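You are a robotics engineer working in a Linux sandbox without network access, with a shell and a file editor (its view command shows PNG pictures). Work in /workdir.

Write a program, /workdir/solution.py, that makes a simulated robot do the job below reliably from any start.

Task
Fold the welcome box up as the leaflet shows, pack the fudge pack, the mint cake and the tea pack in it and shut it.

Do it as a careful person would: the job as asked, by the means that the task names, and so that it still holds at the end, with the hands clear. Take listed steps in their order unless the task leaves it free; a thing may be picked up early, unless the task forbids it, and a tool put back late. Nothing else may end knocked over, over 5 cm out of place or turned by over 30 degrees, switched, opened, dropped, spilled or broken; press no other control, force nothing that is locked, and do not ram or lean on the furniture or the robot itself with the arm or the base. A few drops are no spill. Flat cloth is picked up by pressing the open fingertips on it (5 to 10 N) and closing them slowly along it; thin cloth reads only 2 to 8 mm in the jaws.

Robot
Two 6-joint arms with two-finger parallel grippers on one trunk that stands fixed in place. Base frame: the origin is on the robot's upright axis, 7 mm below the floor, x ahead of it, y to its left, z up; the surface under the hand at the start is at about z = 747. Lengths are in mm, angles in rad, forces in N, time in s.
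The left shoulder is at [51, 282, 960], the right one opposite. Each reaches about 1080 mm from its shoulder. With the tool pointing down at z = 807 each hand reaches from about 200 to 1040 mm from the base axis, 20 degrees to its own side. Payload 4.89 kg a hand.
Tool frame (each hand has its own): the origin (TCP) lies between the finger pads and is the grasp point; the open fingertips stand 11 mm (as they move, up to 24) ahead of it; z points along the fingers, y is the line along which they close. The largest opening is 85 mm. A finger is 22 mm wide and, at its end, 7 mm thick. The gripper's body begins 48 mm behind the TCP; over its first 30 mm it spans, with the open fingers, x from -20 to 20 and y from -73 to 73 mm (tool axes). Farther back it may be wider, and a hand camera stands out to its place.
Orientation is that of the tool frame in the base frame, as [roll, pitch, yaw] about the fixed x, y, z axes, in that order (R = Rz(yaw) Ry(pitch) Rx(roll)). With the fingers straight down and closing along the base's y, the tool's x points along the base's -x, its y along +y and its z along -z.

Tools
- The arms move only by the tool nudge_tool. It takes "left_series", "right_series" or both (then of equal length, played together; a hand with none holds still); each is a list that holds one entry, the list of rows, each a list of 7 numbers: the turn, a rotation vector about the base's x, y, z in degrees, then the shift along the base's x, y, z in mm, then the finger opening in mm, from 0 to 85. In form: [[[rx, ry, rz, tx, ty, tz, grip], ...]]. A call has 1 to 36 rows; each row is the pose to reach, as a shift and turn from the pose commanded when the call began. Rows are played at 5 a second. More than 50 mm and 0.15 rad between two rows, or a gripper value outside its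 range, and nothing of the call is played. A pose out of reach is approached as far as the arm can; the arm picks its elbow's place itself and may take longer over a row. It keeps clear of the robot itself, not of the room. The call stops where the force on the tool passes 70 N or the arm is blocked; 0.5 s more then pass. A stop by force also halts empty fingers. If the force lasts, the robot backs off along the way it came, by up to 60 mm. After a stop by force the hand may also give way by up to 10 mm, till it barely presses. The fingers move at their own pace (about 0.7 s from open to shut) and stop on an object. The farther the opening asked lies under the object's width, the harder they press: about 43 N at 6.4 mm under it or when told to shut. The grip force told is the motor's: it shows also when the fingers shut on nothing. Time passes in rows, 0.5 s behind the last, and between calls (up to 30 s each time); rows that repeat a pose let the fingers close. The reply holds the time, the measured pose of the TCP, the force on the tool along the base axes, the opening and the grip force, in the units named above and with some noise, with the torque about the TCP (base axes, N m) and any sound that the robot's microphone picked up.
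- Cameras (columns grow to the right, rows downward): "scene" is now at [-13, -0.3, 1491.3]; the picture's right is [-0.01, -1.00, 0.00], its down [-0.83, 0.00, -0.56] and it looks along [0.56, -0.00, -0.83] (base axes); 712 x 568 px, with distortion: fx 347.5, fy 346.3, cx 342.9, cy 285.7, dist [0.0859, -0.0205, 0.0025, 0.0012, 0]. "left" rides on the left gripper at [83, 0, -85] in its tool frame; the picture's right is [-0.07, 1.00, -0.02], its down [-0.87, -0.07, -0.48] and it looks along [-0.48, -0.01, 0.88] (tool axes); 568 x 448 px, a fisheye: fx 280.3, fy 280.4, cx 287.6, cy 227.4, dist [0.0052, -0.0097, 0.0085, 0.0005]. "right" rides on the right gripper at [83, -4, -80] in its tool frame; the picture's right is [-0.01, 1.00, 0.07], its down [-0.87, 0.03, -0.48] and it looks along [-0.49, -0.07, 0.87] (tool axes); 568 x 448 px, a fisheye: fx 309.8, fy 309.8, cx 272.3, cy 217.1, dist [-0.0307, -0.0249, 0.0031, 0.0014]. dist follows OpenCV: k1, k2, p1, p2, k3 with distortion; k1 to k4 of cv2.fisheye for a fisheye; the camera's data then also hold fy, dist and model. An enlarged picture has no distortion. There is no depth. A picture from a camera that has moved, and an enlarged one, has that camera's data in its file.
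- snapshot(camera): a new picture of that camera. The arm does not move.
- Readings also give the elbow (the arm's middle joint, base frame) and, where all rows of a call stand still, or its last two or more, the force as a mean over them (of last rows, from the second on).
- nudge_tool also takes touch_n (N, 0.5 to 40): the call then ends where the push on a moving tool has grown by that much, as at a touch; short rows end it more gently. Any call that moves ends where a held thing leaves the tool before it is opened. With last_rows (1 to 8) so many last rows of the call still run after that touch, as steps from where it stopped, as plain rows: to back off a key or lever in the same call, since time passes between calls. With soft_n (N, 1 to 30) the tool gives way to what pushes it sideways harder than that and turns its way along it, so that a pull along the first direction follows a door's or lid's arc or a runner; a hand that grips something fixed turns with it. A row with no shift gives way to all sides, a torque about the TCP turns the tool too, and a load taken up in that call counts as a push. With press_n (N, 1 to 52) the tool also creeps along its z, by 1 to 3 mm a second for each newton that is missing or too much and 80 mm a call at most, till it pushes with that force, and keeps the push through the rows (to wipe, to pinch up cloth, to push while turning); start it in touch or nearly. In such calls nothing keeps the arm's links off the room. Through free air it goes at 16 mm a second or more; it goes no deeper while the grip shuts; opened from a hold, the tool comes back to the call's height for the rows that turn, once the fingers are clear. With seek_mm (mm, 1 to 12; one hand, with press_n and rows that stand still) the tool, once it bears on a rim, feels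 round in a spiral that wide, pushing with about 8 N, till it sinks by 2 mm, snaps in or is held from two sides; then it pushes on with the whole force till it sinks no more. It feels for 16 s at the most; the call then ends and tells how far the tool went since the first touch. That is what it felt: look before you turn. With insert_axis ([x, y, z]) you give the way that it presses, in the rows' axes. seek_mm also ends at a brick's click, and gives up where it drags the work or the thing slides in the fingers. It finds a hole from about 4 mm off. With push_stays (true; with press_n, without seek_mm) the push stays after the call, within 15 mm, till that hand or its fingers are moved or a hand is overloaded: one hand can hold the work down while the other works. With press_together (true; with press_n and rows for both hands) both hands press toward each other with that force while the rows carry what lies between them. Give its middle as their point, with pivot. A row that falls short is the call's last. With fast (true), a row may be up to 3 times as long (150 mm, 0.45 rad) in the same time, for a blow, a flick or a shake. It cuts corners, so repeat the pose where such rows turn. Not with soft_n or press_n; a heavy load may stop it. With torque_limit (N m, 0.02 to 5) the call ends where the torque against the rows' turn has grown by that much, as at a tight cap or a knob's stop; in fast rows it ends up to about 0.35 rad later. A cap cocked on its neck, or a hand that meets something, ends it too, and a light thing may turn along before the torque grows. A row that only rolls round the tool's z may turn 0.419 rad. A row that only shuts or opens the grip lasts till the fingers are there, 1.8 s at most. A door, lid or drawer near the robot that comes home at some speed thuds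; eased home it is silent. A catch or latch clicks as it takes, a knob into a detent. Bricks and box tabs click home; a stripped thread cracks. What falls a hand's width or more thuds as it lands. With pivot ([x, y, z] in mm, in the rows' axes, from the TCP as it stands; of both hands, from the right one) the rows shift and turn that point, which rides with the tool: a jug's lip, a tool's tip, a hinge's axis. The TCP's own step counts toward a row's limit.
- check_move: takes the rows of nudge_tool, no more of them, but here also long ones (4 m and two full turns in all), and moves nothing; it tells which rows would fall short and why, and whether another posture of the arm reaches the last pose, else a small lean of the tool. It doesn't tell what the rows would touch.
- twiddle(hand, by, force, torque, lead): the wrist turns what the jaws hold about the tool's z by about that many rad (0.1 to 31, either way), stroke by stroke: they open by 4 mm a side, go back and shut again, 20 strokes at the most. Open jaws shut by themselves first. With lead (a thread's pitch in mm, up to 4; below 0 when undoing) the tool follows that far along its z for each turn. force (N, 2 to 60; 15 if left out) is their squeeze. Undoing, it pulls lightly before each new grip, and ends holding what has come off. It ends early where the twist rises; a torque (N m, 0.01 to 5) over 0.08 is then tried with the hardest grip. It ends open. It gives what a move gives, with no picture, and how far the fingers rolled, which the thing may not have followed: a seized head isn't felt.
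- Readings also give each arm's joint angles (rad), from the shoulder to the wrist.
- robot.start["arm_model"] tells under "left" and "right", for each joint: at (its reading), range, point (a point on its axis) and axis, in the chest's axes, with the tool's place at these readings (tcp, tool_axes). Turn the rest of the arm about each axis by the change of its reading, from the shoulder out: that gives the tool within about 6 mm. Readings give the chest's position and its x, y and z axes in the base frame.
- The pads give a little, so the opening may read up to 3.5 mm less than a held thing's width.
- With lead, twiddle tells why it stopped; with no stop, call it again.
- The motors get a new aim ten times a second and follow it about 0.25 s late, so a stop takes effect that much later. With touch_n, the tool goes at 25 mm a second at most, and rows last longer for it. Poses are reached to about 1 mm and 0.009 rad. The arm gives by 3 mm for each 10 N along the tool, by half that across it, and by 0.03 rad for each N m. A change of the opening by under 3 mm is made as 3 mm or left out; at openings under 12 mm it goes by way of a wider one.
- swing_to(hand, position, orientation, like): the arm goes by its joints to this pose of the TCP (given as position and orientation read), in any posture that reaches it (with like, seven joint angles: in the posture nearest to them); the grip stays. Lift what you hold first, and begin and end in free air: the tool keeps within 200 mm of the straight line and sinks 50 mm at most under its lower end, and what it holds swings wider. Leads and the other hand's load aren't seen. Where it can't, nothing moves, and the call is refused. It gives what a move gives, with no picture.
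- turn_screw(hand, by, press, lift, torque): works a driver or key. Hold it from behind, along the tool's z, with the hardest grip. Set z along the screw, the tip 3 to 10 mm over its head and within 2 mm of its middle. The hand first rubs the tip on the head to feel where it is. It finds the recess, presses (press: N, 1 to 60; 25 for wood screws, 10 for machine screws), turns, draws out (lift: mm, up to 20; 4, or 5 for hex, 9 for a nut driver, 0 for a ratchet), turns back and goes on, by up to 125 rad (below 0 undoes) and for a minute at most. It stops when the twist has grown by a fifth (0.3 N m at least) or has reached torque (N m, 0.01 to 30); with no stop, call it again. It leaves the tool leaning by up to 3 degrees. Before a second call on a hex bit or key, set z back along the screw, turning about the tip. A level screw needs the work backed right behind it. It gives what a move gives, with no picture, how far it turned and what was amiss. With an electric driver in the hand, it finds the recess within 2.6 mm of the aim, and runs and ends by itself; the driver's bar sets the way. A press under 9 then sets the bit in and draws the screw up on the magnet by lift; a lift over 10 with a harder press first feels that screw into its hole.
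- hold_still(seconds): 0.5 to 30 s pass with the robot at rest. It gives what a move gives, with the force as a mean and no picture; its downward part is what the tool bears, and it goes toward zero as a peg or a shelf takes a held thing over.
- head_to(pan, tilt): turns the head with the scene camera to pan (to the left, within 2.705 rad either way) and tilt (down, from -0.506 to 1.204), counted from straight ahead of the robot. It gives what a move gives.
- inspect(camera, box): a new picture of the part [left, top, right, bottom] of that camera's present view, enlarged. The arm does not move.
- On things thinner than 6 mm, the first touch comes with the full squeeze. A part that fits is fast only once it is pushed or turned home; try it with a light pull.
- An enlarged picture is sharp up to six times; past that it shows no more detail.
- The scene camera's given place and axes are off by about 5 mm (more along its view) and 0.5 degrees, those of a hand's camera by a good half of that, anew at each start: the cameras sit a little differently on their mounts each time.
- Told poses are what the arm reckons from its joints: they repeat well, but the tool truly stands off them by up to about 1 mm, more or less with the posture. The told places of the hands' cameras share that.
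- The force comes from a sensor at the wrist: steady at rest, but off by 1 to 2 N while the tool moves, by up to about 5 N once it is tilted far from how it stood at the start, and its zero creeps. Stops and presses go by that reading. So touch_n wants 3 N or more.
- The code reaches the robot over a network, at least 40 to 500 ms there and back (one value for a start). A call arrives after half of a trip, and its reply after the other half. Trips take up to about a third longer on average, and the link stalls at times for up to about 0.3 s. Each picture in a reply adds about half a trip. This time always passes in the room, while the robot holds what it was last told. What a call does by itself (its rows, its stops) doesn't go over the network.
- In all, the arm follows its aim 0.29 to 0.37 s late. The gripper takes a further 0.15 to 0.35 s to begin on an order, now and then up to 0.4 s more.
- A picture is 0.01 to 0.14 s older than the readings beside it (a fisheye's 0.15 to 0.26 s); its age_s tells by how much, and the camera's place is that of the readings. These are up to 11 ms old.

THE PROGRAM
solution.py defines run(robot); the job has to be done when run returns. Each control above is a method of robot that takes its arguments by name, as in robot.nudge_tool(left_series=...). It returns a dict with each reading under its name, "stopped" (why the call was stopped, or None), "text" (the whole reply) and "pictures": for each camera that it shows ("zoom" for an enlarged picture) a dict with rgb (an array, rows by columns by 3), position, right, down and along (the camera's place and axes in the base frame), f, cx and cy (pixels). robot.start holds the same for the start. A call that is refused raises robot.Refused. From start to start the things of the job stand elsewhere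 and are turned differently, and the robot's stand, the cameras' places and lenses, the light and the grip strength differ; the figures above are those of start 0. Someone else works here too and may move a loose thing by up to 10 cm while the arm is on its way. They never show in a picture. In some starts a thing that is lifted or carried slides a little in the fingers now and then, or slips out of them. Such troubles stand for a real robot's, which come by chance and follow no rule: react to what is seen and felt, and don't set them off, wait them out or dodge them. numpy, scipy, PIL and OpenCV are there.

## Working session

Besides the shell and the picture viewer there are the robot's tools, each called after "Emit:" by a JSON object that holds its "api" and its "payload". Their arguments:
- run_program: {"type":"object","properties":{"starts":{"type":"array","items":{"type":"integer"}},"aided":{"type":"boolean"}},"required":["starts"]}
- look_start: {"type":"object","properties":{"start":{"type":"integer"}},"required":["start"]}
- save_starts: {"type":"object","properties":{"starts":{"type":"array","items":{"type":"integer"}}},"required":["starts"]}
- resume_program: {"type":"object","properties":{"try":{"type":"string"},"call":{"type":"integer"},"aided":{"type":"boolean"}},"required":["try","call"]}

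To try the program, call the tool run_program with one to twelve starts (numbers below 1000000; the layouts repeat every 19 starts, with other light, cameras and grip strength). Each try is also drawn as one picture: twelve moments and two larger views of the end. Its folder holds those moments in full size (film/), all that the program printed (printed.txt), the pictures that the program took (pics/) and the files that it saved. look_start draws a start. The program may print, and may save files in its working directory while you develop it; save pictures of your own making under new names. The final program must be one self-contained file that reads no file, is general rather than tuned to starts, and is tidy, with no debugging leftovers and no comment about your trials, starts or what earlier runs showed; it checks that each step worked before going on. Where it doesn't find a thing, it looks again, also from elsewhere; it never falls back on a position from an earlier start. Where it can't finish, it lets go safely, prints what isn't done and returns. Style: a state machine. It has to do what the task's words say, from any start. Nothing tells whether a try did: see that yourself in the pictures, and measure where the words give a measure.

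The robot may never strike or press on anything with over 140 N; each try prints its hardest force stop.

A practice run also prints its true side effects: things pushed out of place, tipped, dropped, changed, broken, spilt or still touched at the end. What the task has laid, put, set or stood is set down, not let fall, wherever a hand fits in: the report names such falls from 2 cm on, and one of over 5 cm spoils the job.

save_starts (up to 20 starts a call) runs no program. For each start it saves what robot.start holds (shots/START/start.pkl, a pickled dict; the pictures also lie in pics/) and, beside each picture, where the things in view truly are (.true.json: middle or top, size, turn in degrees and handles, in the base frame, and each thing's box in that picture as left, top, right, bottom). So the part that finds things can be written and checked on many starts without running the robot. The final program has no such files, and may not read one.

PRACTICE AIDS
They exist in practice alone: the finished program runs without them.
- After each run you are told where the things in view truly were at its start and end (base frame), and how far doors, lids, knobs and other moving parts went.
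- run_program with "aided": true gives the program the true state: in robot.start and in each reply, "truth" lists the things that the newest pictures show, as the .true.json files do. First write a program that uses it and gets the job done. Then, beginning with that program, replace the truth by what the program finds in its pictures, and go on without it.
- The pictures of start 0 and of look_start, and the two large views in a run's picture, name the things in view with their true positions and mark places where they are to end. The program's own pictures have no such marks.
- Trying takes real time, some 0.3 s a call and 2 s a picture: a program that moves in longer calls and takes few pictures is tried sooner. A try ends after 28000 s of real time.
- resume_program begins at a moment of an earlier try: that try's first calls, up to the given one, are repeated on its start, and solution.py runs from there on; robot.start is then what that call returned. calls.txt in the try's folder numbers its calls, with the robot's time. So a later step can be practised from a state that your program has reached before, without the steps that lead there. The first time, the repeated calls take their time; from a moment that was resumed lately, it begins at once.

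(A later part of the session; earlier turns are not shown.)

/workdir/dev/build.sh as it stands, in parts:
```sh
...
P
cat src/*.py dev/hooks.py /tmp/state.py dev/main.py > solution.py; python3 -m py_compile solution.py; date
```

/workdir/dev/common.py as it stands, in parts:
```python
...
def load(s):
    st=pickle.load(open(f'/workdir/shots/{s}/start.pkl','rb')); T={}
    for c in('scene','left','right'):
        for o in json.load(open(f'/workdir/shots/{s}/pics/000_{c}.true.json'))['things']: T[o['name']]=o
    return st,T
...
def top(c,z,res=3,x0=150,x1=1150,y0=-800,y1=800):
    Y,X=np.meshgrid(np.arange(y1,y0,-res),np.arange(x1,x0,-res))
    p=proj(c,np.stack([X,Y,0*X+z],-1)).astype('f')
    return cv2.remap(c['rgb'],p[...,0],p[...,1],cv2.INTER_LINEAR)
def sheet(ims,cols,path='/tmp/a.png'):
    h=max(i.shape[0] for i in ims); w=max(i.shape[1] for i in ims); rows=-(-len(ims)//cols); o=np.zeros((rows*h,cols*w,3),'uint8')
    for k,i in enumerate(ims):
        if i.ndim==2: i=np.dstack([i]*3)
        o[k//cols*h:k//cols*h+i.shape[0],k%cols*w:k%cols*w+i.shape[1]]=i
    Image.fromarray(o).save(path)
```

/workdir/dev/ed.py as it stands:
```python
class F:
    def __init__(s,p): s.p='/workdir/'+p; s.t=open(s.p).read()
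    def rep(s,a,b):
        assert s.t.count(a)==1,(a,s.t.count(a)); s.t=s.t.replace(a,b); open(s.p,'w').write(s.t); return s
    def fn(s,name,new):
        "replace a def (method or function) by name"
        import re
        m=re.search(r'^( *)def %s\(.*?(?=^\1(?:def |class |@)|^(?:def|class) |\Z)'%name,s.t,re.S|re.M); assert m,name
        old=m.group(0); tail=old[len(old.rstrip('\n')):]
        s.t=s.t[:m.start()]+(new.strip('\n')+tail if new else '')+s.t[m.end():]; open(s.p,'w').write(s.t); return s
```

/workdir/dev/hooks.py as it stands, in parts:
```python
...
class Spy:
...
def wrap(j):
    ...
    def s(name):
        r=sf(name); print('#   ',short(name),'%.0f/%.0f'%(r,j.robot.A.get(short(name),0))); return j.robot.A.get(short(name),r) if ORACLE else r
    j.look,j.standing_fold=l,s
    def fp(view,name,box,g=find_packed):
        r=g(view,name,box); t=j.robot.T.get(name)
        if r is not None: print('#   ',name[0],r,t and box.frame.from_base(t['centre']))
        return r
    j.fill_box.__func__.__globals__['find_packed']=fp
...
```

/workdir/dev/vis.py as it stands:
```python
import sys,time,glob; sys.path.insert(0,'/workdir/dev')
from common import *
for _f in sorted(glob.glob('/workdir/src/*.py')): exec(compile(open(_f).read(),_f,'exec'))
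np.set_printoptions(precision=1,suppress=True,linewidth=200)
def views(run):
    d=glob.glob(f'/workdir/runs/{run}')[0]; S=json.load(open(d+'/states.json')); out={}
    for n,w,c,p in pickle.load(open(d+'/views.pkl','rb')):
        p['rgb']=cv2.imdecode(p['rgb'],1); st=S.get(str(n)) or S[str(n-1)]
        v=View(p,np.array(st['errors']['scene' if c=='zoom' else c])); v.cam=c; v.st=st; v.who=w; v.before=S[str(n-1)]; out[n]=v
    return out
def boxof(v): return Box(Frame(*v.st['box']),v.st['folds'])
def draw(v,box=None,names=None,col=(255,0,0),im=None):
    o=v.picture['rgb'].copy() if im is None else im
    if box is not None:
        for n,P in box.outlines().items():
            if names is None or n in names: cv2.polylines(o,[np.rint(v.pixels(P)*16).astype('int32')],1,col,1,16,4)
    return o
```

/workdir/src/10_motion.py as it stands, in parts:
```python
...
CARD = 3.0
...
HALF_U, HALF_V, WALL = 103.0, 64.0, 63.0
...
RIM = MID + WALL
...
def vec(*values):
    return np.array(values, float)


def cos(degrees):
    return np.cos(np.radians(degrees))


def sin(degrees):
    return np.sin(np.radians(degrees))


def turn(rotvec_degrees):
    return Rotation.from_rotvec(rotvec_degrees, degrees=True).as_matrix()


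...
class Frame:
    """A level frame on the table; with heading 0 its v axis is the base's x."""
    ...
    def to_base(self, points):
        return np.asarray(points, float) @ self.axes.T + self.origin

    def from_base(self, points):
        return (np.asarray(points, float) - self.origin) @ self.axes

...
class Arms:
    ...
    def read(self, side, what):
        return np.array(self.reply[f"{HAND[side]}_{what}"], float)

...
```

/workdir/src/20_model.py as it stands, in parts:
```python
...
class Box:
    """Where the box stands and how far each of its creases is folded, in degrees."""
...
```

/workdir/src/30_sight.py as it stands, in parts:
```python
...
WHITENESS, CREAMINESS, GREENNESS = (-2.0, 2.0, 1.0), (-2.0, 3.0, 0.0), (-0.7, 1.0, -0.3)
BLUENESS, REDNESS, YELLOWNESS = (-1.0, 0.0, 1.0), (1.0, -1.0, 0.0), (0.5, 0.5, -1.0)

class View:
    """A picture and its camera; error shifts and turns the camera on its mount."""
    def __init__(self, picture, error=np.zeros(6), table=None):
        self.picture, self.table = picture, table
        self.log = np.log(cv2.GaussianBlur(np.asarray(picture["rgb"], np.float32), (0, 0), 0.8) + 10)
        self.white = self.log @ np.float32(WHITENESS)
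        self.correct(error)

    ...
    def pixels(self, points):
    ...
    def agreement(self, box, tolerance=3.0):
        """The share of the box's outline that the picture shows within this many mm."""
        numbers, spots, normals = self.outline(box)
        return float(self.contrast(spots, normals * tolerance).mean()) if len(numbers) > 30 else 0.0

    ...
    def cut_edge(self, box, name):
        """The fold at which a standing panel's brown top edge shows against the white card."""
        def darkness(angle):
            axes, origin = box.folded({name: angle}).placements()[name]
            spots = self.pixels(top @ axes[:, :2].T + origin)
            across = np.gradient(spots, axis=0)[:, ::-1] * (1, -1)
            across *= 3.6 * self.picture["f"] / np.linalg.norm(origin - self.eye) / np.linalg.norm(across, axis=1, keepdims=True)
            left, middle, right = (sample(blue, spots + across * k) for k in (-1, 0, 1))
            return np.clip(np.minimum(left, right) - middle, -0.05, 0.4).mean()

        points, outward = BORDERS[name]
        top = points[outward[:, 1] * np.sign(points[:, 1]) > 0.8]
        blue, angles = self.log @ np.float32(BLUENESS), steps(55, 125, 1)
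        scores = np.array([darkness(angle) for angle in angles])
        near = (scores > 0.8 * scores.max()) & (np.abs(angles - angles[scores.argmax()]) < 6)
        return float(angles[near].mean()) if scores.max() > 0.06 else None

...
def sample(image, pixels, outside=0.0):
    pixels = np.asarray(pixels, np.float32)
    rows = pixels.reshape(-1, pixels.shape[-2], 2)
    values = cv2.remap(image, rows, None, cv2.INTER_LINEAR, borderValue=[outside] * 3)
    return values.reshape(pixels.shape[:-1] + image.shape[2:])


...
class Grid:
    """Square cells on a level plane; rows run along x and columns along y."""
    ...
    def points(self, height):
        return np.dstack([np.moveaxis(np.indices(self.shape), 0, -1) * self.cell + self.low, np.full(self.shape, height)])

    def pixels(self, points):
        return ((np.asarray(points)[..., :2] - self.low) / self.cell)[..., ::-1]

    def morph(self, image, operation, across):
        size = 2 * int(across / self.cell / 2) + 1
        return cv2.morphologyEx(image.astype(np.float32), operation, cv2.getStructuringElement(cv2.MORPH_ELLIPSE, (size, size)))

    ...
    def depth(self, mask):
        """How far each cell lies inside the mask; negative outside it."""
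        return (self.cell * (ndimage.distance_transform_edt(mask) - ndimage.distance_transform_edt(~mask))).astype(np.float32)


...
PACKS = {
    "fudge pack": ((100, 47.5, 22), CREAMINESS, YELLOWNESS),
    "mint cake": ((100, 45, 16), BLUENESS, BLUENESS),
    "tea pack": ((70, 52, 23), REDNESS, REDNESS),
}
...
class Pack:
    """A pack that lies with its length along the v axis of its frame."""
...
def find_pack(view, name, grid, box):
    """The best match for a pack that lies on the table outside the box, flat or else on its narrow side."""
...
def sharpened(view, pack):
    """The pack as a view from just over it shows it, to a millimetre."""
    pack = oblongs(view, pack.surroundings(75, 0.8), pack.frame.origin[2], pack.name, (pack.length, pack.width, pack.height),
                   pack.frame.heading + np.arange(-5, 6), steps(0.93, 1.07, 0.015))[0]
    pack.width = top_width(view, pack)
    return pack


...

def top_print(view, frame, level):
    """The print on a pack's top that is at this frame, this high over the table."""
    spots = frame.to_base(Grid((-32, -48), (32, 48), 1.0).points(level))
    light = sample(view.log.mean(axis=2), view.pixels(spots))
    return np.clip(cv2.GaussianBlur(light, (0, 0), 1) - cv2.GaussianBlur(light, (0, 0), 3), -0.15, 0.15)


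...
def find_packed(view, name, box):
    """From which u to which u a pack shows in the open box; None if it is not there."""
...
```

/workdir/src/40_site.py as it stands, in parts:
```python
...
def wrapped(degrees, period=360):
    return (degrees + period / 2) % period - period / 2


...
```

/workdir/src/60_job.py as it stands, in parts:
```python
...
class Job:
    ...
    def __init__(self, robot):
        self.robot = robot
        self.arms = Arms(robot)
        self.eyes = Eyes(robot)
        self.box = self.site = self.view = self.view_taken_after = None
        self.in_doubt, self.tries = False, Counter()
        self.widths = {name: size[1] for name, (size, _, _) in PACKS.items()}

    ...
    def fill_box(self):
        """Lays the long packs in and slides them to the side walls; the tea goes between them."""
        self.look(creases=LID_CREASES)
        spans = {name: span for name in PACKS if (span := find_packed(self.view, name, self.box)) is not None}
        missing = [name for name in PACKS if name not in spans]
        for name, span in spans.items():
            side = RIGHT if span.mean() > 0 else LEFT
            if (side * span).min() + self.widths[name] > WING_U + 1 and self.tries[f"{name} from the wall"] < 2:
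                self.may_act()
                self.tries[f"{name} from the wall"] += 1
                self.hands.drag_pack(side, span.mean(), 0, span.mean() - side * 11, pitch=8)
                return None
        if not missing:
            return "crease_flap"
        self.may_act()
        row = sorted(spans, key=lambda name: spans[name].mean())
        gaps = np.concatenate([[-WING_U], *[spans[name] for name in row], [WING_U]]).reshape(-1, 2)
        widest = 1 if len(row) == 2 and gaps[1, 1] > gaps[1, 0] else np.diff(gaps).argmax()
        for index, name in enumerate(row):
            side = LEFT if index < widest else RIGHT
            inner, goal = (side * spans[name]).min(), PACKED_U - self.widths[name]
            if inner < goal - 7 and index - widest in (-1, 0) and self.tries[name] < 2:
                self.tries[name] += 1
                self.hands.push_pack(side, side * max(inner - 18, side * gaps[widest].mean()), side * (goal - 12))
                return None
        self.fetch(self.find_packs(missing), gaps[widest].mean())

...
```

View /tmp/a.png

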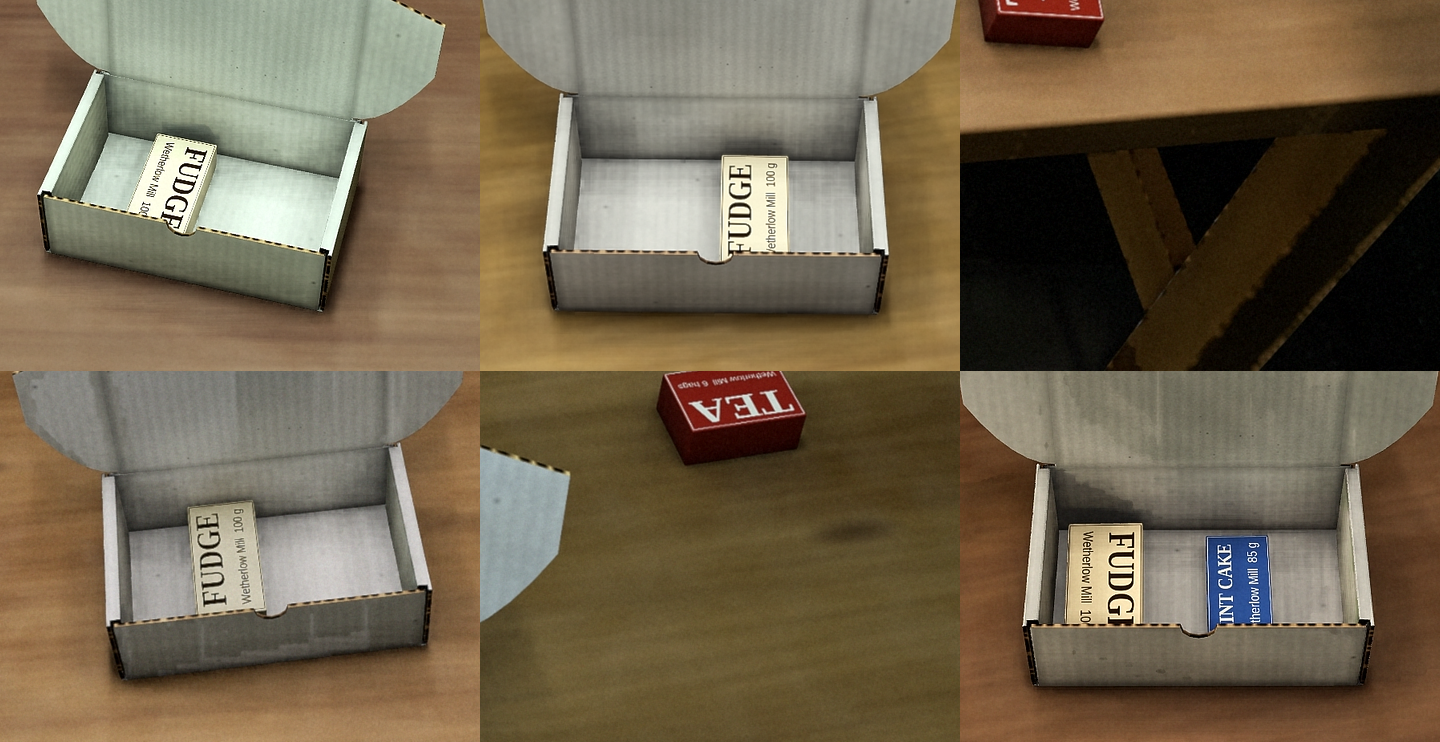

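```bash
cd /workdir && sed -n '135,/^PACKS/p' src/30_sight.py && cat > dev/indata.py <<'E'
"cache of open-box views -> /tmp/in.pkl"
exec(open('/workdir/dev/vis.py').read())
import os
out=[]
for d in sorted(glob.glob('/workdir/runs/'+sys.argv[1])):
    if not os.path.exists(d+'/views.pkl'): continue
    r=d.split('/')[-1]; last=None; S=json.load(open(d+'/states.json'))
    for n,v in views(r).items():
        if v.who!='look' or v.cam!='zoom' or v.before['state'] not in('fill_box','roll_sides') or not all(k in v.st['T'] for k in PACKS) or v.st['state'] not in('fill_box','crease_flap'): continue
        key=np.array([v.st['T'][k]['centre'] for k in PACKS])
        if last is not None and np.abs(key-last).max()<5: continue
        last=key; p=dict(v.picture); p['rgb']=cv2.imencode('.png',p['rgb'])[1]
        out.append((r[1:4]+r[9:]+':%d'%n,p,v.st['errors']['scene'],v.st['box'],v.st['folds'],{k:v.st['T'][k] for k in PACKS}))
pickle.dump(out,open('/tmp/in.pkl','wb')); print(len(out))
E
python3 dev/indata.py '06[1-9]*'
```

```text
            return box.moved(*x[:3]).folded({name: box.folds[name] + by for name, by in zip(creases, x[3:])})

        change = np.zeros(3 + len(creases))
        for reach in (9, 6, 3.5, 2.5):
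            found = self.edges_near(changed(change), reach)
            change = solve(lambda x: np.append(tamed(self.misses(changed(x), found), reach / 3), x[3:] / 8), change)
        return changed(change)


def sample(image, pixels, outside=0.0):
    pixels = np.asarray(pixels, np.float32)
    rows = pixels.reshape(-1, pixels.shape[-2], 2)
    values = cv2.remap(image, rows, None, cv2.INTER_LINEAR, borderValue=[outside] * 3)
    return values.reshape(pixels.shape[:-1] + image.shape[2:])


def tamed(misses, scale):
    """Residuals in which outliers count for little."""
    return np.sign(misses) * scale * np.sqrt(np.log1p((misses / scale) ** 2))


def solve(residuals, guess):
    def jacobian(x):
        here = residuals(x)
        return np.stack([(residuals(x + nudge) - here) / 0.01 for nudge in np.eye(len(x)) * 0.01], 1)

    return optimize.least_squares(residuals, guess, jacobian, ftol=1e-4, max_nfev=12).x


class Grid:
    """Square cells on a level plane; rows run along x and columns along y."""

    def __init__(self, low, high, cell):
        self.low, self.cell = np.array(low, float), cell
        self.shape = tuple(int(size) for size in (np.array(high) - self.low) / cell)

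    def points(self, height):
        return np.dstack([np.moveaxis(np.indices(self.shape), 0, -1) * self.cell + self.low, np.full(self.shape, height)])

    def pixels(self, points):
        return ((np.asarray(points)[..., :2] - self.low) / self.cell)[..., ::-1]

    def morph(self, image, operation, across):
        size = 2 * int(across / self.cell / 2) + 1
        return cv2.morphologyEx(image.astype(np.float32), operation, cv2.getStructuringElement(cv2.MORPH_ELLIPSE, (size, size)))

    def shifted(self, image, offset):
        return cv2.warpAffine(image, np.column_stack([np.eye(2), offset[::-1] / self.cell]), self.shape[::-1])

    def smeared(self, image, stroke):
        """The mean over a straight stroke through each cell."""
        half = int(np.linalg.norm(stroke) / self.cell / 2) + 2
        ends = [tuple(int(16 * (half + x)) for x in stroke[::-1] * share / self.cell) for share in (-0.5, 0.5)]
        kernel = cv2.line(np.zeros((2 * half + 1,) * 2, np.uint8), *ends, 255, 1, cv2.LINE_AA, 4)
        return cv2.filter2D(image, -1, np.float32(kernel / kernel.sum()))

    def covered(self, outlines):
        mask = np.zeros(self.shape, np.uint8)
        for outline in outlines:
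            cv2.fillPoly(mask, [np.rint(self.pixels(outline)).astype(np.int32)], 1)
        return mask > 0

    def depth(self, mask):
        """How far each cell lies inside the mask; negative outside it."""
        return (self.cell * (ndimage.distance_transform_edt(mask) - ndimage.distance_transform_edt(~mask))).astype(np.float32)


TABLE_GRID = Grid((130, -760), (1350, 760), 4.0)


class Table:
    """The table top as seen round the flat blank: where it ends and what stands on it."""

    def __init__(self, view, box, packs):
        grid = TABLE_GRID
        colours = cv2.GaussianBlur(view.from_above(grid, box.frame.origin[2]), (3, 3), 2)
        from_blank = -grid.depth(grid.covered(box.outlines().values()))
        colours -= np.nanmedian(colours[(from_blank > 20) & (from_blank < 120)], axis=0)
        light = colours.mean(axis=2)
        hues = colours - light[..., None]
        oddness = np.linalg.norm(hues, axis=2) / np.linalg.norm(np.nanmedian(hues[from_blank < -10], axis=0))
        loose = (from_blank < 12) | (grid.depth(grid.covered([pack.outline() for pack in packs])) > -35)
        even = grid.morph(light, cv2.MORPH_GRADIENT, 8) < 0.16
        patches, count = ndimage.label(grid.morph(even & (oddness < 0.7) & (light > -1.1) & ~loose, cv2.MORPH_OPEN, 44))
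        wooden = [number for number in range(1, count + 1)
                  if np.median(oddness[patches == number]) < 0.3 and np.median(light[patches == number]) > -0.55]
        hull = cv2.convexHull(cv2.findNonZero(np.uint8(np.isin(patches, wooden))))
        self.insets = grid.depth(cv2.fillConvexPoly(np.zeros(grid.shape, np.uint8), hull, 1) > 0) + 8
        standing = grid.morph((oddness > 0.6 - 0.5 * np.minimum(light, 0)) & ~loose, cv2.MORPH_OPEN, 16) > 0
        ahead = grid.points(0)[..., 0]
        standing = (standing & (self.insets > 45)) | (ahead > 1300)
        self.height, self.clearances = box.frame.origin[2], -grid.depth(standing)
        self.bareness = -grid.depth(np.maximum.accumulate(standing & (ahead > box.frame.origin[0] + 200), axis=0))

    def inset(self, points):
        """How far the points lie inside the table's edge."""
        return sample(self.insets, TABLE_GRID.pixels(points), -200.0)

    def clearance(self, points):
        """How far the points are from the things that stand on the table."""
        return sample(self.clearances, TABLE_GRID.pixels(points), 200.0)

    def is_bare_behind(self, points, eye):
        """False for points that the eye sees against the leaflet or another standing thing."""
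        behind = eye + (points - eye) * (eye[2] - self.height) / np.maximum(eye[2] - points[:, 2:], 1)
        return sample(self.bareness, TABLE_GRID.pixels(behind)) > 8


# name: (usual length, width and height; tint against wood; tint against card)
PACKS = {
201
```

```bash
cd /workdir && cat > /tmp/p.py <<'E'
exec(open('/workdir/dev/vis.py').read())
D=pickle.load(open('/tmp/in.pkl','rb')); ims=[]
rng=np.random.default_rng(1)
sel=[d for d in D if d[0] in('696:239','698:257','6918:217','6918:218')]+[D[i] for i in rng.choice(len(D),26,replace=False)]
for tag,p,e,b,f,T in sel[:24]:
    p=dict(p); p['rgb']=cv2.imdecode(p['rgb'],1); v=View(p,np.array(e)); box=Box(Frame(*b),f)
    frame, grid = box.frame, Grid((-95, -62), (95, 62), 1.0); level=25
    eye=frame.from_base(v.eye); spots=grid.points(level)
    u,vv,_=np.moveaxis(spots + (eye - spots) * (RIM - level) / (eye[2] - level), -1, 0)
    col=sample(v.log,v.pixels(frame.to_base(spots))); vis=(np.abs(u)<93)&(np.abs(vv)<59)
    ink=grid.morph(col.max(axis=2),cv2.MORPH_BLACKHAT,7)*vis
    rgb=sample(p['rgb'],v.pixels(frame.to_base(spots)))
    a=np.rot90(rgb).copy(); cv2.putText(a,tag,(2,120),0,.4,(255,0,0))
    ims+=[a,np.rot90(np.uint8(np.clip(ink*255,0,255)))]
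sheet(ims,8)
E
python3 /tmp/p.py
```

```text
(no output)
```

View /tmp/a.png

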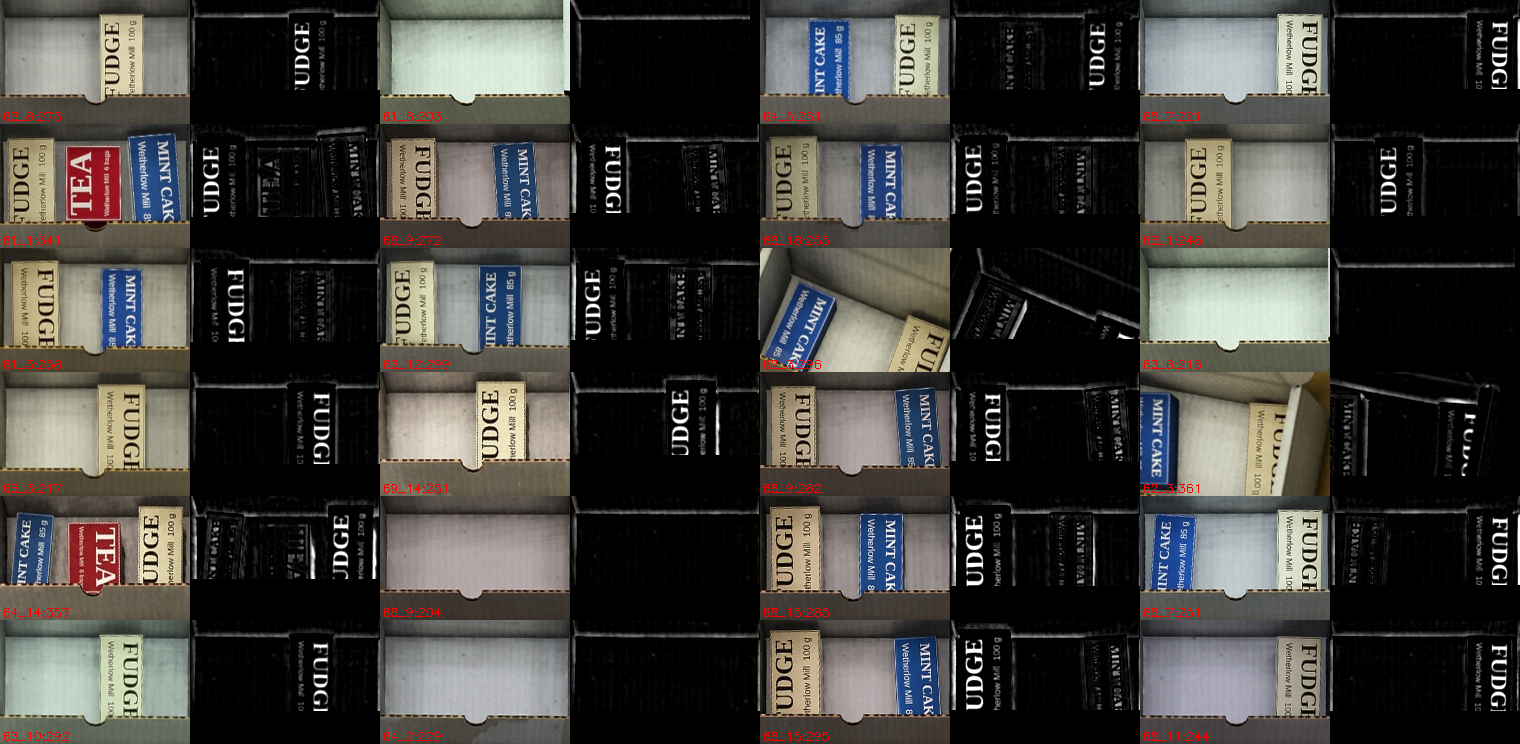

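```bash
cd /workdir && python3 - <<'E'
exec(open('dev/ed.py').read())
F('src/30_sight.py').fn('find_packed','''def find_packed(view, box):
    """The packs that show in the open box, as {name: from which u to which u}.

    The mint cake and the tea are known by their colours, the pale fudge by its lettering.
    """
    frame, grid, spans = box.frame, Grid((-95, -62), (95, 62), 1.0), {}
    eye = frame.from_base(view.eye)
    card = np.median(sample(view.log, view.pixels(frame.to_base([(u, HALF_V, 56) for u in range(-85, 86, 5)]))), axis=0)
    for name, ((_, width, height), weights) in PACKS.items():
        spots = grid.points(CARD + height)
        u, v, _ = np.moveaxis(spots + (eye - spots) * (RIM - CARD - height) / (eye[2] - CARD - height), -1, 0)
        visible = (np.abs(u) < 93) & (np.abs(v) < 57)
        colours = sample(view.log, view.pixels(frame.to_base(spots))) - card
        if weights == CREAMINESS:
            coloured = grid.morph((colours @ BLUENESS > 0.35) | (colours @ REDNESS > 0.5), cv2.MORPH_OPEN, 4)
            marked = (cv2.cornerMinEigenVal(colours.mean(axis=2), 5) > 0.0012) & (grid.depth(coloured > 0) < -13)
        else:
            marked = grid.morph(colours @ weights > (0.35 if weights == BLUENESS else 0.5), cv2.MORPH_OPEN, 2) > 0
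        marked = ndimage.binary_fill_holes(grid.morph(marked & visible, cv2.MORPH_CLOSE, 14))
        parts, count = ndimage.label(grid.morph(marked, cv2.MORPH_OPEN, 20))
        cells = max((np.argwhere(parts == number) for number in range(1, count + 1)), key=len, default=())
        if len(cells) > 700:
            spans[name] = between_edges(colours, grid, cells + grid.low, width)
    return spans


def between_edges(colours, grid, marks, width):
    """From which u to which u a pack's middle part reaches, by the two straight edges that enclose its marks."""
    best, middle = (-np.inf, None), marks.mean(axis=0)
    for heading in range(-45, 46, 2):
        axes = turn((0, 0, heading))[:2, :2]
        across, along = ((marks - middle) @ axes).T
        strip = Grid((-40, np.percentile(along, 10)), (40, np.percentile(along, 90)), 0.5)
        picture = sample(colours, grid.pixels(strip.points(0)[..., :2] @ axes.T + middle), np.nan)
        steep = np.nan_to_num(np.linalg.norm(np.median(np.gradient(picture, axis=0), axis=1), axis=1))
        edge, offsets = steep / (steep + 0.05), strip.points(0)[:, 0, 0]
        low, high = offsets[:, None], offsets[None]
        scores = (edge[:, None] + edge[None] - ((high - low - width) / 9) ** 2
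                  - 0.2 * (np.maximum(low - np.percentile(across, 4), 0) + np.maximum(np.percentile(across, 96) - high, 0)))
        if scores.max() > best[0]:
            edges = offsets[list(np.unravel_index(scores.argmax(), scores.shape))]
            best = scores.max(), middle[0] + (edges + middle[1] * sin(heading) + vec(-30, 30) * abs(sin(heading))) / cos(heading)
    return best[1]
''').rep('''# name: (usual length, width and height; tint against wood; tint against card)''','# name: (usual length, width and height; tint)').rep('CREAMINESS, YELLOWNESS),','CREAMINESS),').rep('BLUENESS, BLUENESS),','BLUENESS),').rep('REDNESS, REDNESS),','REDNESS),').rep('BLUENESS, REDNESS, YELLOWNESS = (-1.0, 0.0, 1.0), (1.0, -1.0, 0.0), (0.5, 0.5, -1.0)','BLUENESS, REDNESS = (-1.0, 0.0, 1.0), (1.0, -1.0, 0.0)')
F('src/60_job.py').rep('(size, _, _) in PACKS','(size, _) in PACKS').rep('spans = {name: span for name in PACKS if (span := find_packed(self.view, name, self.box)) is not None}','spans = find_packed(self.view, self.box)')
F('dev/hooks.py').rep('''    def fp(view,name,box,g=find_packed):
        r=g(view,name,box); t=j.robot.T.get(name)
        if r is not None: print('#   ',name[0],r,t and box.frame.from_base(t['centre']))
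''','''    def fp(view,box,g=find_packed):
        r=g(view,box)
        for name in r: t=j.robot.T.get(name); print('#   ',name[0],r[name],t and box.frame.from_base(t['centre']))
''')
E
grep -n "PACKS\[" src/*.py; cat > dev/ineval.py <<'E'
exec(open('/workdir/dev/vis.py').read())
D=pickle.load(open('/tmp/in.pkl','rb')); R={k:[] for k in PACKS}; t0=time.time()
for tag,p,e,b,f,T in D:
    p=dict(p); p['rgb']=cv2.imdecode(p['rgb'],1); v=View(p,np.array(e)); box=Box(Frame(*b),f)
    if v.agreement(box)<.75: continue
    S=find_packed(v,box)
    for k in PACKS:
        c=box.frame.from_base(T[k]['centre']); inside=abs(c[0])<95 and abs(c[1])<60
        if inside!=(k in S): print('MISS' if inside else 'FALSE',tag,k,c,S.get(k)); continue
        if inside:
            h=wrapped(T[k]['yaw']-box.frame.heading,180); w=sorted(T[k]['size'])[1]
            tr=c[0]+(vec(-w/2,w/2)+c[1]*sin(h)+vec(-30,30)*abs(sin(h)))/cos(h)
            er=(S[k]-tr) if c[0]>0 else -(S[k]-tr)[::-1]; R[k].append((*er,np.abs(tr).max(),np.abs(S[k]).max(),abs(h)))
            if np.abs(er).max()>4.5: print(tag,k,er,c,round(h))
for k in R: print(k,len(R[k])); print(np.percentile(R[k],(0,5,50,95,100),axis=0).T)
print((time.time()-t0)/len(D))
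E
python3 dev/ineval.py
```

```text
src/30_sight.py:288:    weights, square = PACKS[pack.name][1], Grid((-1, -1), (1.13, 1.13), 0.125).points(pack.height)
src/30_sight.py:299:    (length, width, height), card, matches = PACKS[name][0], view.silhouette(box), {}
61_1:272 fudge pack [-0.3  8.7] [-61.5   0.7  13.6] 1
61_1:293 fudge pack [-0.9  8.3] [-61.6   1.   13.6] 1
61_1:305 fudge pack [1.4 7.5] [-61.5   1.2  13.6] 1
61_1:320 fudge pack [0.8 7.8] [-61.5   0.7  13.6] 1
61_1:341 fudge pack [1.1 5.6] [-63.9   0.5  13.6] 0
61_2:247 fudge pack [0.4 8.1] [-26.6   1.2  15. ] 0
61_2:257 fudge pack [1.5 9.1] [-60.5   0.9  15. ] 1
61_2:276 fudge pack [1.1 9.1] [-60.3   0.7  15. ] 1
61_2:286 fudge pack [1.6 7.5] [-60.4   0.3  15. ] 1
61_2:305 fudge pack [-1.1  6.9] [-62.8   1.1  15. ] 1
61_3:230 fudge pack [-4.7 -0.8] [-26.4  -0.   14.4] 0
61_3:268 fudge pack [5.  6.9] [-60.4  -0.3  14.4] 1
61_3:268 mint cake [2.8 6.1] [63.1  4.3 10.4] 5
61_3:286 mint cake [2.8 5.8] [63.6  4.6 10.4] 5
61_5:264 fudge pack [3.  9.4] [-61.8   1.7  14.1] 1
61_5:286 fudge pack [2.6 9.4] [-61.8   1.1  14.1] 1
61_5:296 fudge pack [ 0.5 10.5] [-61.9   1.6  14.1] 1
61_6:222 fudge pack [-8.4  0.6] [-26.    0.6  15.3] 0
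61_6:232 fudge pack [-10.4   2.2] [-61.7  -0.1  15.3] 1
61_6:250 fudge pack [0.5 8.2] [-61.7   0.1  15.3] 1
61_6:260 fudge pack [0.7 7.8] [-61.7   0.   15.3] 1
62_12:255 fudge pack [-3.4  5.8] [-24.5   0.5  15.1] 0
62_12:284 fudge pack [2.7 8.3] [-61.7  -1.1  15.1] 2
62_12:294 fudge pack [1.8 7.9] [-60.3  -0.1  15.1] 1
62_3:344 mint cake [-9.7 -4.7] [-65.3   3.   10.3] 6
FALSE 62_6:218 fudge pack [-340.5 -129.1   12.5] [-131.5  -82.7]
63_1:258 fudge pack [-1.2  5.4] [-62.5   0.6  13.7] 1
63_1:281 fudge pack [1.3 7.3] [-62.5   0.5  13.7] 1
63_1:291 fudge pack [1.4 6.3] [-62.5   0.3  13.7] 1
63_10:292 fudge pack [-9.8  0.7] [25.5  0.9 13.9] 0
63_10:302 fudge pack [3.4 7.2] [62.6  0.5 13.9] -1
63_10:325 fudge pack [3.4 6.8] [62.4  0.7 13.9] -1
63_10:335 fudge pack [1.  6.9] [62.7  0.7 13.9] -1
FALSE 63_12:243 fudge pack [-357.4  -94.1   12.1] [-95.1 -50. ]
63_12:268 fudge pack [2.3 6. ] [-25.8   0.9  15.1] 0
63_12:278 fudge pack [2.3 8.1] [-62.6  -0.4  15.1] 1
63_12:299 fudge pack [-0.7  8.8] [-62.7  -0.2  15.1] 1
63_12:309 fudge pack [2.2 7.9] [-62.6  -0.6  15.1] 1
63_12:327 fudge pack [1.9 7.8] [-62.7  -0.2  15.1] 1
63_17:271 fudge pack [5.9 7.8] [-60.2   2.3  13.6] 1
63_17:293 fudge pack [6.4 8.3] [-60.2   2.3  13.6] 1
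63_17:304 fudge pack [0.6 4.5] [-60.4   2.2  13.6] 1
63_17:314 fudge pack [3.  7.8] [-60.3   2.1  13.6] 1
63_17:335 fudge pack [5.  3.6] [-65.2   2.4  13.6] -1
63_17:335 tea pack [ 3.9 10.4] [ 0.8  0.3 15.6] 0
63_3:217 fudge pack [-4.7 -3.8] [25.3  0.4 14.2] 0
63_3:255 fudge pack [-6.6 -1.2] [61.1 -0.8 14.2] -1
63_3:288 fudge pack [-16.6  -5.8] [63.9  0.1 14.2] 0
63_6:241 fudge pack [-5.  -0.7] [-25.    1.4  15.3] 0
63_6:251 fudge pack [1.9 7.4] [-62.7   2.6  15.3] 1
63_6:275 fudge pack [1.7 7.4] [-62.8   2.5  15.3] 1
63_6:285 fudge pack [1.8 7.3] [-62.8   2.4  15.3] 1
63_6:310 fudge pack [-3.2  6. ] [-63.6   2.2  15.3] 1
63_8:273 fudge pack [-0.2  7.3] [26.3  1.9 14.1] 0
63_8:283 fudge pack [0.5 6.1] [63.1  1.8 14.1] -1
63_8:304 fudge pack [-14.   -9.7] [63.1  1.9 14.1] -1
63_8:314 fudge pack [-0.1  5.6] [63.2  1.9 14.1] -1
63_8:336 fudge pack [-19.8 -10.8] [68.8  1.8 14.1] -1
64_0:221 fudge pack [0.2 9. ] [-25.4   0.1  14.3] 0
64_0:252 fudge pack [2.1 5.1] [-62.3  -0.2  14.3] 1
64_0:262 fudge pack [2.3 5.2] [-62.3  -0.1  14.3] 2
64_14:292 fudge pack [-3.8  8.5] [26.   1.3 14.6] 0
64_14:302 fudge pack [2.1 6.3] [62.9  1.6 14.6] -1
64_14:327 fudge pack [-3.1 23.4] [62.8  1.6 14.6] -1
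64_14:337 fudge pack [0.9 7.3] [63.   1.4 14.6] -1
64_14:357 fudge pack [-5.2 17.2] [65.1  1.2 14.6] -1
64_2:251 fudge pack [-2.   4.6] [-25.9   0.6  15. ] -1
64_2:261 fudge pack [1.  4.7] [-60.9   0.7  15. ] 1
64_2:284 fudge pack [1.3 4.9] [-60.8   0.6  15. ] 1
64_2:294 fudge pack [9.1 8.2] [-60.9   0.5  15. ] 1
64_2:308 fudge pack [9.5 8. ] [-60.8   0.5  15. ] 1
64_2:330 fudge pack [-2.5  5.9] [-63.3  -0.1  15. ] 0
64_4:217 fudge pack [-66.3  23.2] [-26.2   1.7  13.8] 0
64_4:248 fudge pack [1. 7.] [-61.1   0.6  13.8] 1
64_4:258 fudge pack [0.5 7. ] [-61.3   0.6  13.8] 1
64_4:280 fudge pack [-6.  11.2] [-61.1   1.1  13.8] 1
64_5:229 fudge pack [-14.5   1.2] [26.3  2.1 14. ] 0
64_5:239 fudge pack [-0.2  7.3] [62.6  2.3 14. ] -1
64_5:261 fudge pack [0.4 7.8] [62.5  2.3 14. ] -1
64_5:271 fudge pack [0.  7.4] [62.6  2.2 14. ] -1
64_5:271 mint cake [3.  5.3] [-63.2   3.8  12. ] -4
64_5:291 fudge pack [-12.5   8.6] [65.5  2.9 14. ] 0
64_5:291 mint cake [3.  5.5] [-63.2   3.7  12. ] -4
64_7:215 fudge pack [-5.7 -0.8] [26.5  0.2 15.7] 1
64_7:225 fudge pack [0.4 8.8] [62.5  0.6 15.7] 0
64_7:265 mint cake [-7.5 -3.6] [-25.6  -0.1  12.7] 0
64_7:298 fudge pack [-1.1  6.8] [64.6  0.8 15.7] 0
68_11:234 fudge pack [-4.9  0.3] [26.5 -1.1 13.7] -1
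68_11:244 fudge pack [-0.9  7.1] [63.2 -1.6 13.7] -1
68_11:264 fudge pack [-0.9  7.3] [63.  -1.1 13.7] -1
68_11:274 fudge pack [1.5 6.1] [62.5 -1.4 13.7] -1
68_11:292 fudge pack [-0.7  8.3] [63.1 -1.1 13.7] -1
68_11:312 fudge pack [-28.9  63.6] [64.3 -2.3 13.7] -1
FALSE 68_13:202 fudge pack [403.2  81.1  11.6] [-95.4 -48.8]
68_13:222 fudge pack [-4.9  3.3] [25.1  0.5 14.6] 0
68_13:232 fudge pack [-5.6  2.6] [62.2  0.4 14.6] -1
68_13:252 fudge pack [-6.9  2.5] [62.5  0.2 14.6] -1
68_15:265 fudge pack [-1.8  6.6] [-60.6   0.9  13.5] 1
68_15:315 fudge pack [1.1 6.6] [-62.4   1.3  13.5] 0
FALSE 68_18:192 fudge pack [-329.6  -19.4   11.5] [-93.7 -44.2]
FALSE 68_18:205 fudge pack [-307.4  -11.4   11.5] [-95.4 -43.8]
68_18:225 fudge pack [-79.5  10.9] [-25.6   0.9  14.5] 0
68_18:235 fudge pack [-2.7  6.2] [-62.4   0.   14.5] 1
68_18:255 fudge pack [-2.1 33.9] [-62.3  -0.2  14.5] 1
68_18:265 fudge pack [-1.9  5.1] [-62.5  -0.1  14.5] 1
68_18:280 fudge pack [-2.3  6.4] [-62.4   0.1  14.5] 1
68_7:211 fudge pack [-4.8  0.4] [26.4  0.3 15.6] 1
68_7:221 fudge pack [-0.3  8.6] [63.4 -0.5 15.6] 0
68_7:241 fudge pack [-0.6  7.7] [63.5 -0.4 15.6] 0
68_7:251 fudge pack [-4.9  5.1] [63.5 -0.4 15.6] 0
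68_7:251 mint cake [0.6 5.2] [-64.8   0.5  12.6] -3
68_7:271 mint cake [0.7 5.2] [-64.9   0.6  12.6] -3
68_9:231 fudge pack [-3.2  8.4] [-26.1   2.2  14.5] 0
68_9:241 fudge pack [-5.2  2.8] [-63.3   1.6  14.5] 0
68_9:261 fudge pack [-2.1  7.3] [-63.5   1.5  14.5] 0
68_9:272 fudge pack [-1.5  7.5] [-63.1   1.4  14.5] 0
68_9:282 fudge pack [-0.5  9. ] [-62.4   1.7  14.5] 0
68_9:302 fudge pack [-1.9  6.2] [-66.4   2.2  14.5] 0
69_14:299 mint cake [-4.9 -1.7] [-26.9   0.9  11.6] 0
69_14:330 fudge pack [-26.1  63.3] [65.8  2.1 14.6] 0
69_14:330 mint cake [2.5 6. ] [-63.8   6.2  11.6] -5
69_16:260 fudge pack [2.1 6.5] [60.8  1.6 13.9] -1
69_16:292 fudge pack [2.1 7.1] [60.8  2.1 13.9] -1
69_16:313 fudge pack [0.9 4.9] [63.8  1.9 13.9] 0
69_16:313 tea pack [-11.2  -3.6] [ 3.8  0.9 14.9] 1
69_18:217 fudge pack [-64.3  25.5] [-27.6   1.   14.4] -1
69_18:269 fudge pack [-8.1 32.9] [-62.6  11.4  14.4] -4
69_18:290 fudge pack [0.7 5.1] [-62.6  11.2  14.4] -4
69_18:300 mint cake [3.8 5.8] [63.   3.9 11.4] 5
69_18:321 fudge pack [-13.5  73.2] [-62.7  11.2  14.4] -4
69_18:321 mint cake [3.7 6.2] [62.5  3.4 11.4] 4
69_4:262 fudge pack [ 4.6 11.6] [-26.2   0.9  13.9] 0
69_4:272 fudge pack [1.3 6.4] [-61.1   0.9  13.9] 1
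69_4:293 fudge pack [-6.7 29. ] [-61.2   1.   13.9] 1
69_4:303 fudge pack [-0.2  7.5] [-61.1   0.9  13.9] 1
69_4:324 fudge pack [-19.8  63. ] [-64.6   1.5  13.9] 0
69_8:257 fudge pack [3.8 5.7] [25.7  3.4 14. ] -1
fudge pack 156
[[-79.5 -15.   -0.3   3.5   9.5]
 [-10.8  -2.1   6.2  23.9  73.2]
 [ 47.7  48.8  85.9  90.1  91.8]
 [ 45.6  49.8  92.4 108.3 162.5]
 [  0.    0.    0.8   1.5   7.1]]
mint cake 94
[[-9.7 -3.6  0.7  3.1  3.8]
 [-4.7 -3.7 -1.7  5.6  6.2]
 [46.8 47.  86.9 89.7 91.6]
 [43.1 45.9 84.3 93.4 94. ]
 [ 0.   0.1  3.9  5.   6.1]]
tea pack 26
[[-11.2  -0.8   1.5   3.5   3.9]
 [ -3.6  -3.4  -1.    2.5  10.4]
 [ 24.8  26.2  28.3  30.1  30.5]
 [ 25.4  25.6  27.3  31.3  35.2]
 [  0.    0.    0.3   1.1   1.5]]
0.12820655315076535
```

```bash
cd /workdir && cat > dev/indata.py <<'E'
"cache of open-box views -> /tmp/in.pkl"
exec(open('/workdir/dev/vis.py').read())
import os
out=[]
for d in sorted(glob.glob('/workdir/runs/'+sys.argv[1])):
    if not os.path.exists(d+'/views.pkl'): continue
    r=d.split('/')[-1]; last=None; seen={}; P={}
    for n,v in views(r).items():
        if v.who=='locate':
            aim=v.st['aim']['-1' if v.cam=='left' else '1']; T=v.st['T']; k=min((k for k in PACKS if k in T),key=lambda k:np.linalg.norm(np.array(T[k]['centre'][:2])-aim[:2])); seen[k]=v
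        if v.who!='look' or v.cam!='zoom' or v.before['state'] not in('fill_box','roll_sides') or not all(k in v.st['T'] for k in PACKS) or v.st['state'] not in('fill_box','crease_flap'): continue
        for k,h in seen.items():
            c=np.array(h.st['T'][k]['centre'][:2]); pk=find_pack(h,k,Grid(c-100,c+100,2),boxof(h))
            if pk: pk=sharpened(h,pk); P[k]=((pk.length,pk.width,pk.height),top_print(h,pk.frame,pk.height))
        seen={}
        key=np.array([v.st['T'][k]['centre'] for k in PACKS])
        if last is not None and np.abs(key-last).max()<5: continue
        last=key; p=dict(v.picture); p['rgb']=cv2.imencode('.png',p['rgb'])[1]
        out.append((r[1:4]+r[9:]+':%d'%n,p,v.st['errors']['scene'],v.st['box'],v.st['folds'],{k:v.st['T'][k] for k in PACKS},P))
pickle.dump(out,open('/tmp/in.pkl','wb')); print(len(out))
E
python3 dev/indata.py '06[2-9]*'
python3 - <<'E'
exec(open('dev/ed.py').read())
F('src/30_sight.py').fn('between_edges','').fn('find_packed','''def find_packed(view, pack, box):
    """From which u to which u a pack lies in the open box, found by its print; None if it is not there."""
    eye, level, best = box.frame.from_base(view.eye), CARD + pack.height, (0.0, None, None)
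    grid, pattern = Grid((-125, -125), (125, 125), 1.0), pack.top[10:-10, max(48 - int(pack.length / 2), 0):48 + int(pack.length / 2)]
    for heading in range(-180, 180, 3):
        spots = grid.points(level) @ turn((0, 0, heading)).T
        u, v, _ = np.moveaxis(spots + (eye - spots) * (RIM - level) / (eye[2] - level), -1, 0)
        seen = lettering(view, box.frame.to_base(spots)) * ((np.abs(u) < 93) & (np.abs(v) < 57))
        scores = cv2.filter2D(seen, -1, pattern) / np.sqrt(cv2.filter2D(seen ** 2, -1, np.ones_like(pattern)) + 2) / np.linalg.norm(pattern)
        if scores.max() > best[0]:
            best = scores.max(), heading, spots.reshape(-1, 3)[scores.argmax()]
    return best
''').fn('top_print','''def lettering(view, spots):
    """The fine detail that the view shows at these spots, without the light and shade."""
    light = sample(view.light, view.pixels(spots))
    return np.clip(cv2.GaussianBlur(light, (0, 0), 1) - cv2.GaussianBlur(light, (0, 0), 3), -0.15, 0.15)


def top_print(view, frame, level):
    """The print on a pack's top that is at this frame, this high over the table."""
    return lettering(view, frame.to_base(Grid((-32, -48), (32, 48), 1.0).points(level)))
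''').rep("self.white = self.log @ np.float32(WHITENESS)","self.light, self.white = self.log.mean(axis=2), self.log @ np.float32(WHITENESS)")
E
cat > dev/ineval.py <<'E'
exec(open('/workdir/dev/vis.py').read())
D=pickle.load(open('/tmp/in.pkl','rb')); R=[]; t0=time.time()
for tag,p,e,b,f,T,P in D[int(sys.argv[1])::2]:
    p=dict(p); p['rgb']=cv2.imdecode(p['rgb'],1); v=View(p,np.array(e)); box=Box(Frame(*b),f)
    if v.agreement(box)<.75: continue
    for k in P:
        pk=Pack(k,None,P[k][0],1); pk.top=P[k][1]; s,h,c=find_packed(v,pk,box)
        t=box.frame.from_base(T[k]['centre']); inside=abs(t[0])<95 and abs(t[1])<60
        R.append((tag,k,inside,s,*(c-t)[:2],wrapped(T[k]['yaw']-box.frame.heading-h,180),P[k][0][1]-sorted(T[k]['size'])[1]))
pickle.dump(R,open('/tmp/I%s.pkl'%sys.argv[1],'wb')); print((time.time()-t0)/len(R))
E
cat > dev/insum.py <<'E'
import pickle,numpy as np
np.set_printoptions(precision=2,suppress=True,linewidth=200)
R=pickle.load(open('/tmp/I0.pkl','rb'))+pickle.load(open('/tmp/I1.pkl','rb'))
for k in('fudge pack','mint cake','tea pack'):
    A=sorted([r for r in R if r[1]==k and r[2]],key=lambda r:r[3]); B=sorted([r for r in R if r[1]==k and not r[2]],key=lambda r:-r[3])
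    print(k,len(A),len(B),'low',*['%s %.2f'%(r[0],r[3]) for r in A[:5]],'| false',*['%s %.2f'%(r[0],r[3]) for r in B[:4]])
    print(np.percentile([r[3:] for r in A],(0,5,50,95,100),axis=0).T)
E
python3 dev/ineval.py 0 & python3 dev/ineval.py 1; wait; python3 dev/insum.py
```

```text
170
1.228935104188088
1.2286464638180203
fudge pack 131 32 low 62_3:344 0.55 63_6:241 0.57 69_6:239 0.62 64_0:252 0.65 64_0:262 0.65 | false 69_6:218 0.47 63_6:216 0.47 68_9:204 0.43 62_6:218 0.42
[[ 0.55  0.66  0.78  0.84  0.86]
 [-2.28 -1.51  0.25  1.41  1.83]
 [-2.9  -2.29 -0.53  1.75  4.82]
 [-2.18 -1.25 -0.01  1.52  2.14]
 [-4.87 -1.53 -0.13  0.85  1.04]]
mint cake 79 81 low 64_7:298 0.45 62_3:269 0.47 69_14:299 0.49 63_3:255 0.50 64_7:265 0.50 | false 64_7:225 0.54 64_7:193 0.54 64_7:215 0.53 63_3:217 0.42
[[ 0.45  0.5   0.68  0.82  0.87]
 [-1.3  -1.06  0.25  1.59 64.68]
 [-1.73 -1.53 -0.48  0.89 27.9 ]
 [-2.19 -1.81  0.08  2.   85.72]
 [-1.98 -0.62  0.13  0.74  1.37]]
tea pack 22 139 low 64_14:357 0.59 69_14:330 0.60 64_7:298 0.70 63_12:346 0.72 68_7:271 0.72 | false 68_15:295 0.47 63_3:255 0.46 68_15:285 0.45 62_3:269 0.45
[[ 0.59  0.6   0.8   0.87  0.89]
 [-1.68 -1.48  0.11  1.05  1.2 ]
 [-1.99 -1.59 -0.22  1.53  2.71]
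 [-2.47 -0.59  0.05  1.03  1.47]
 [-1.61 -1.18 -0.4   0.64  0.77]]
```

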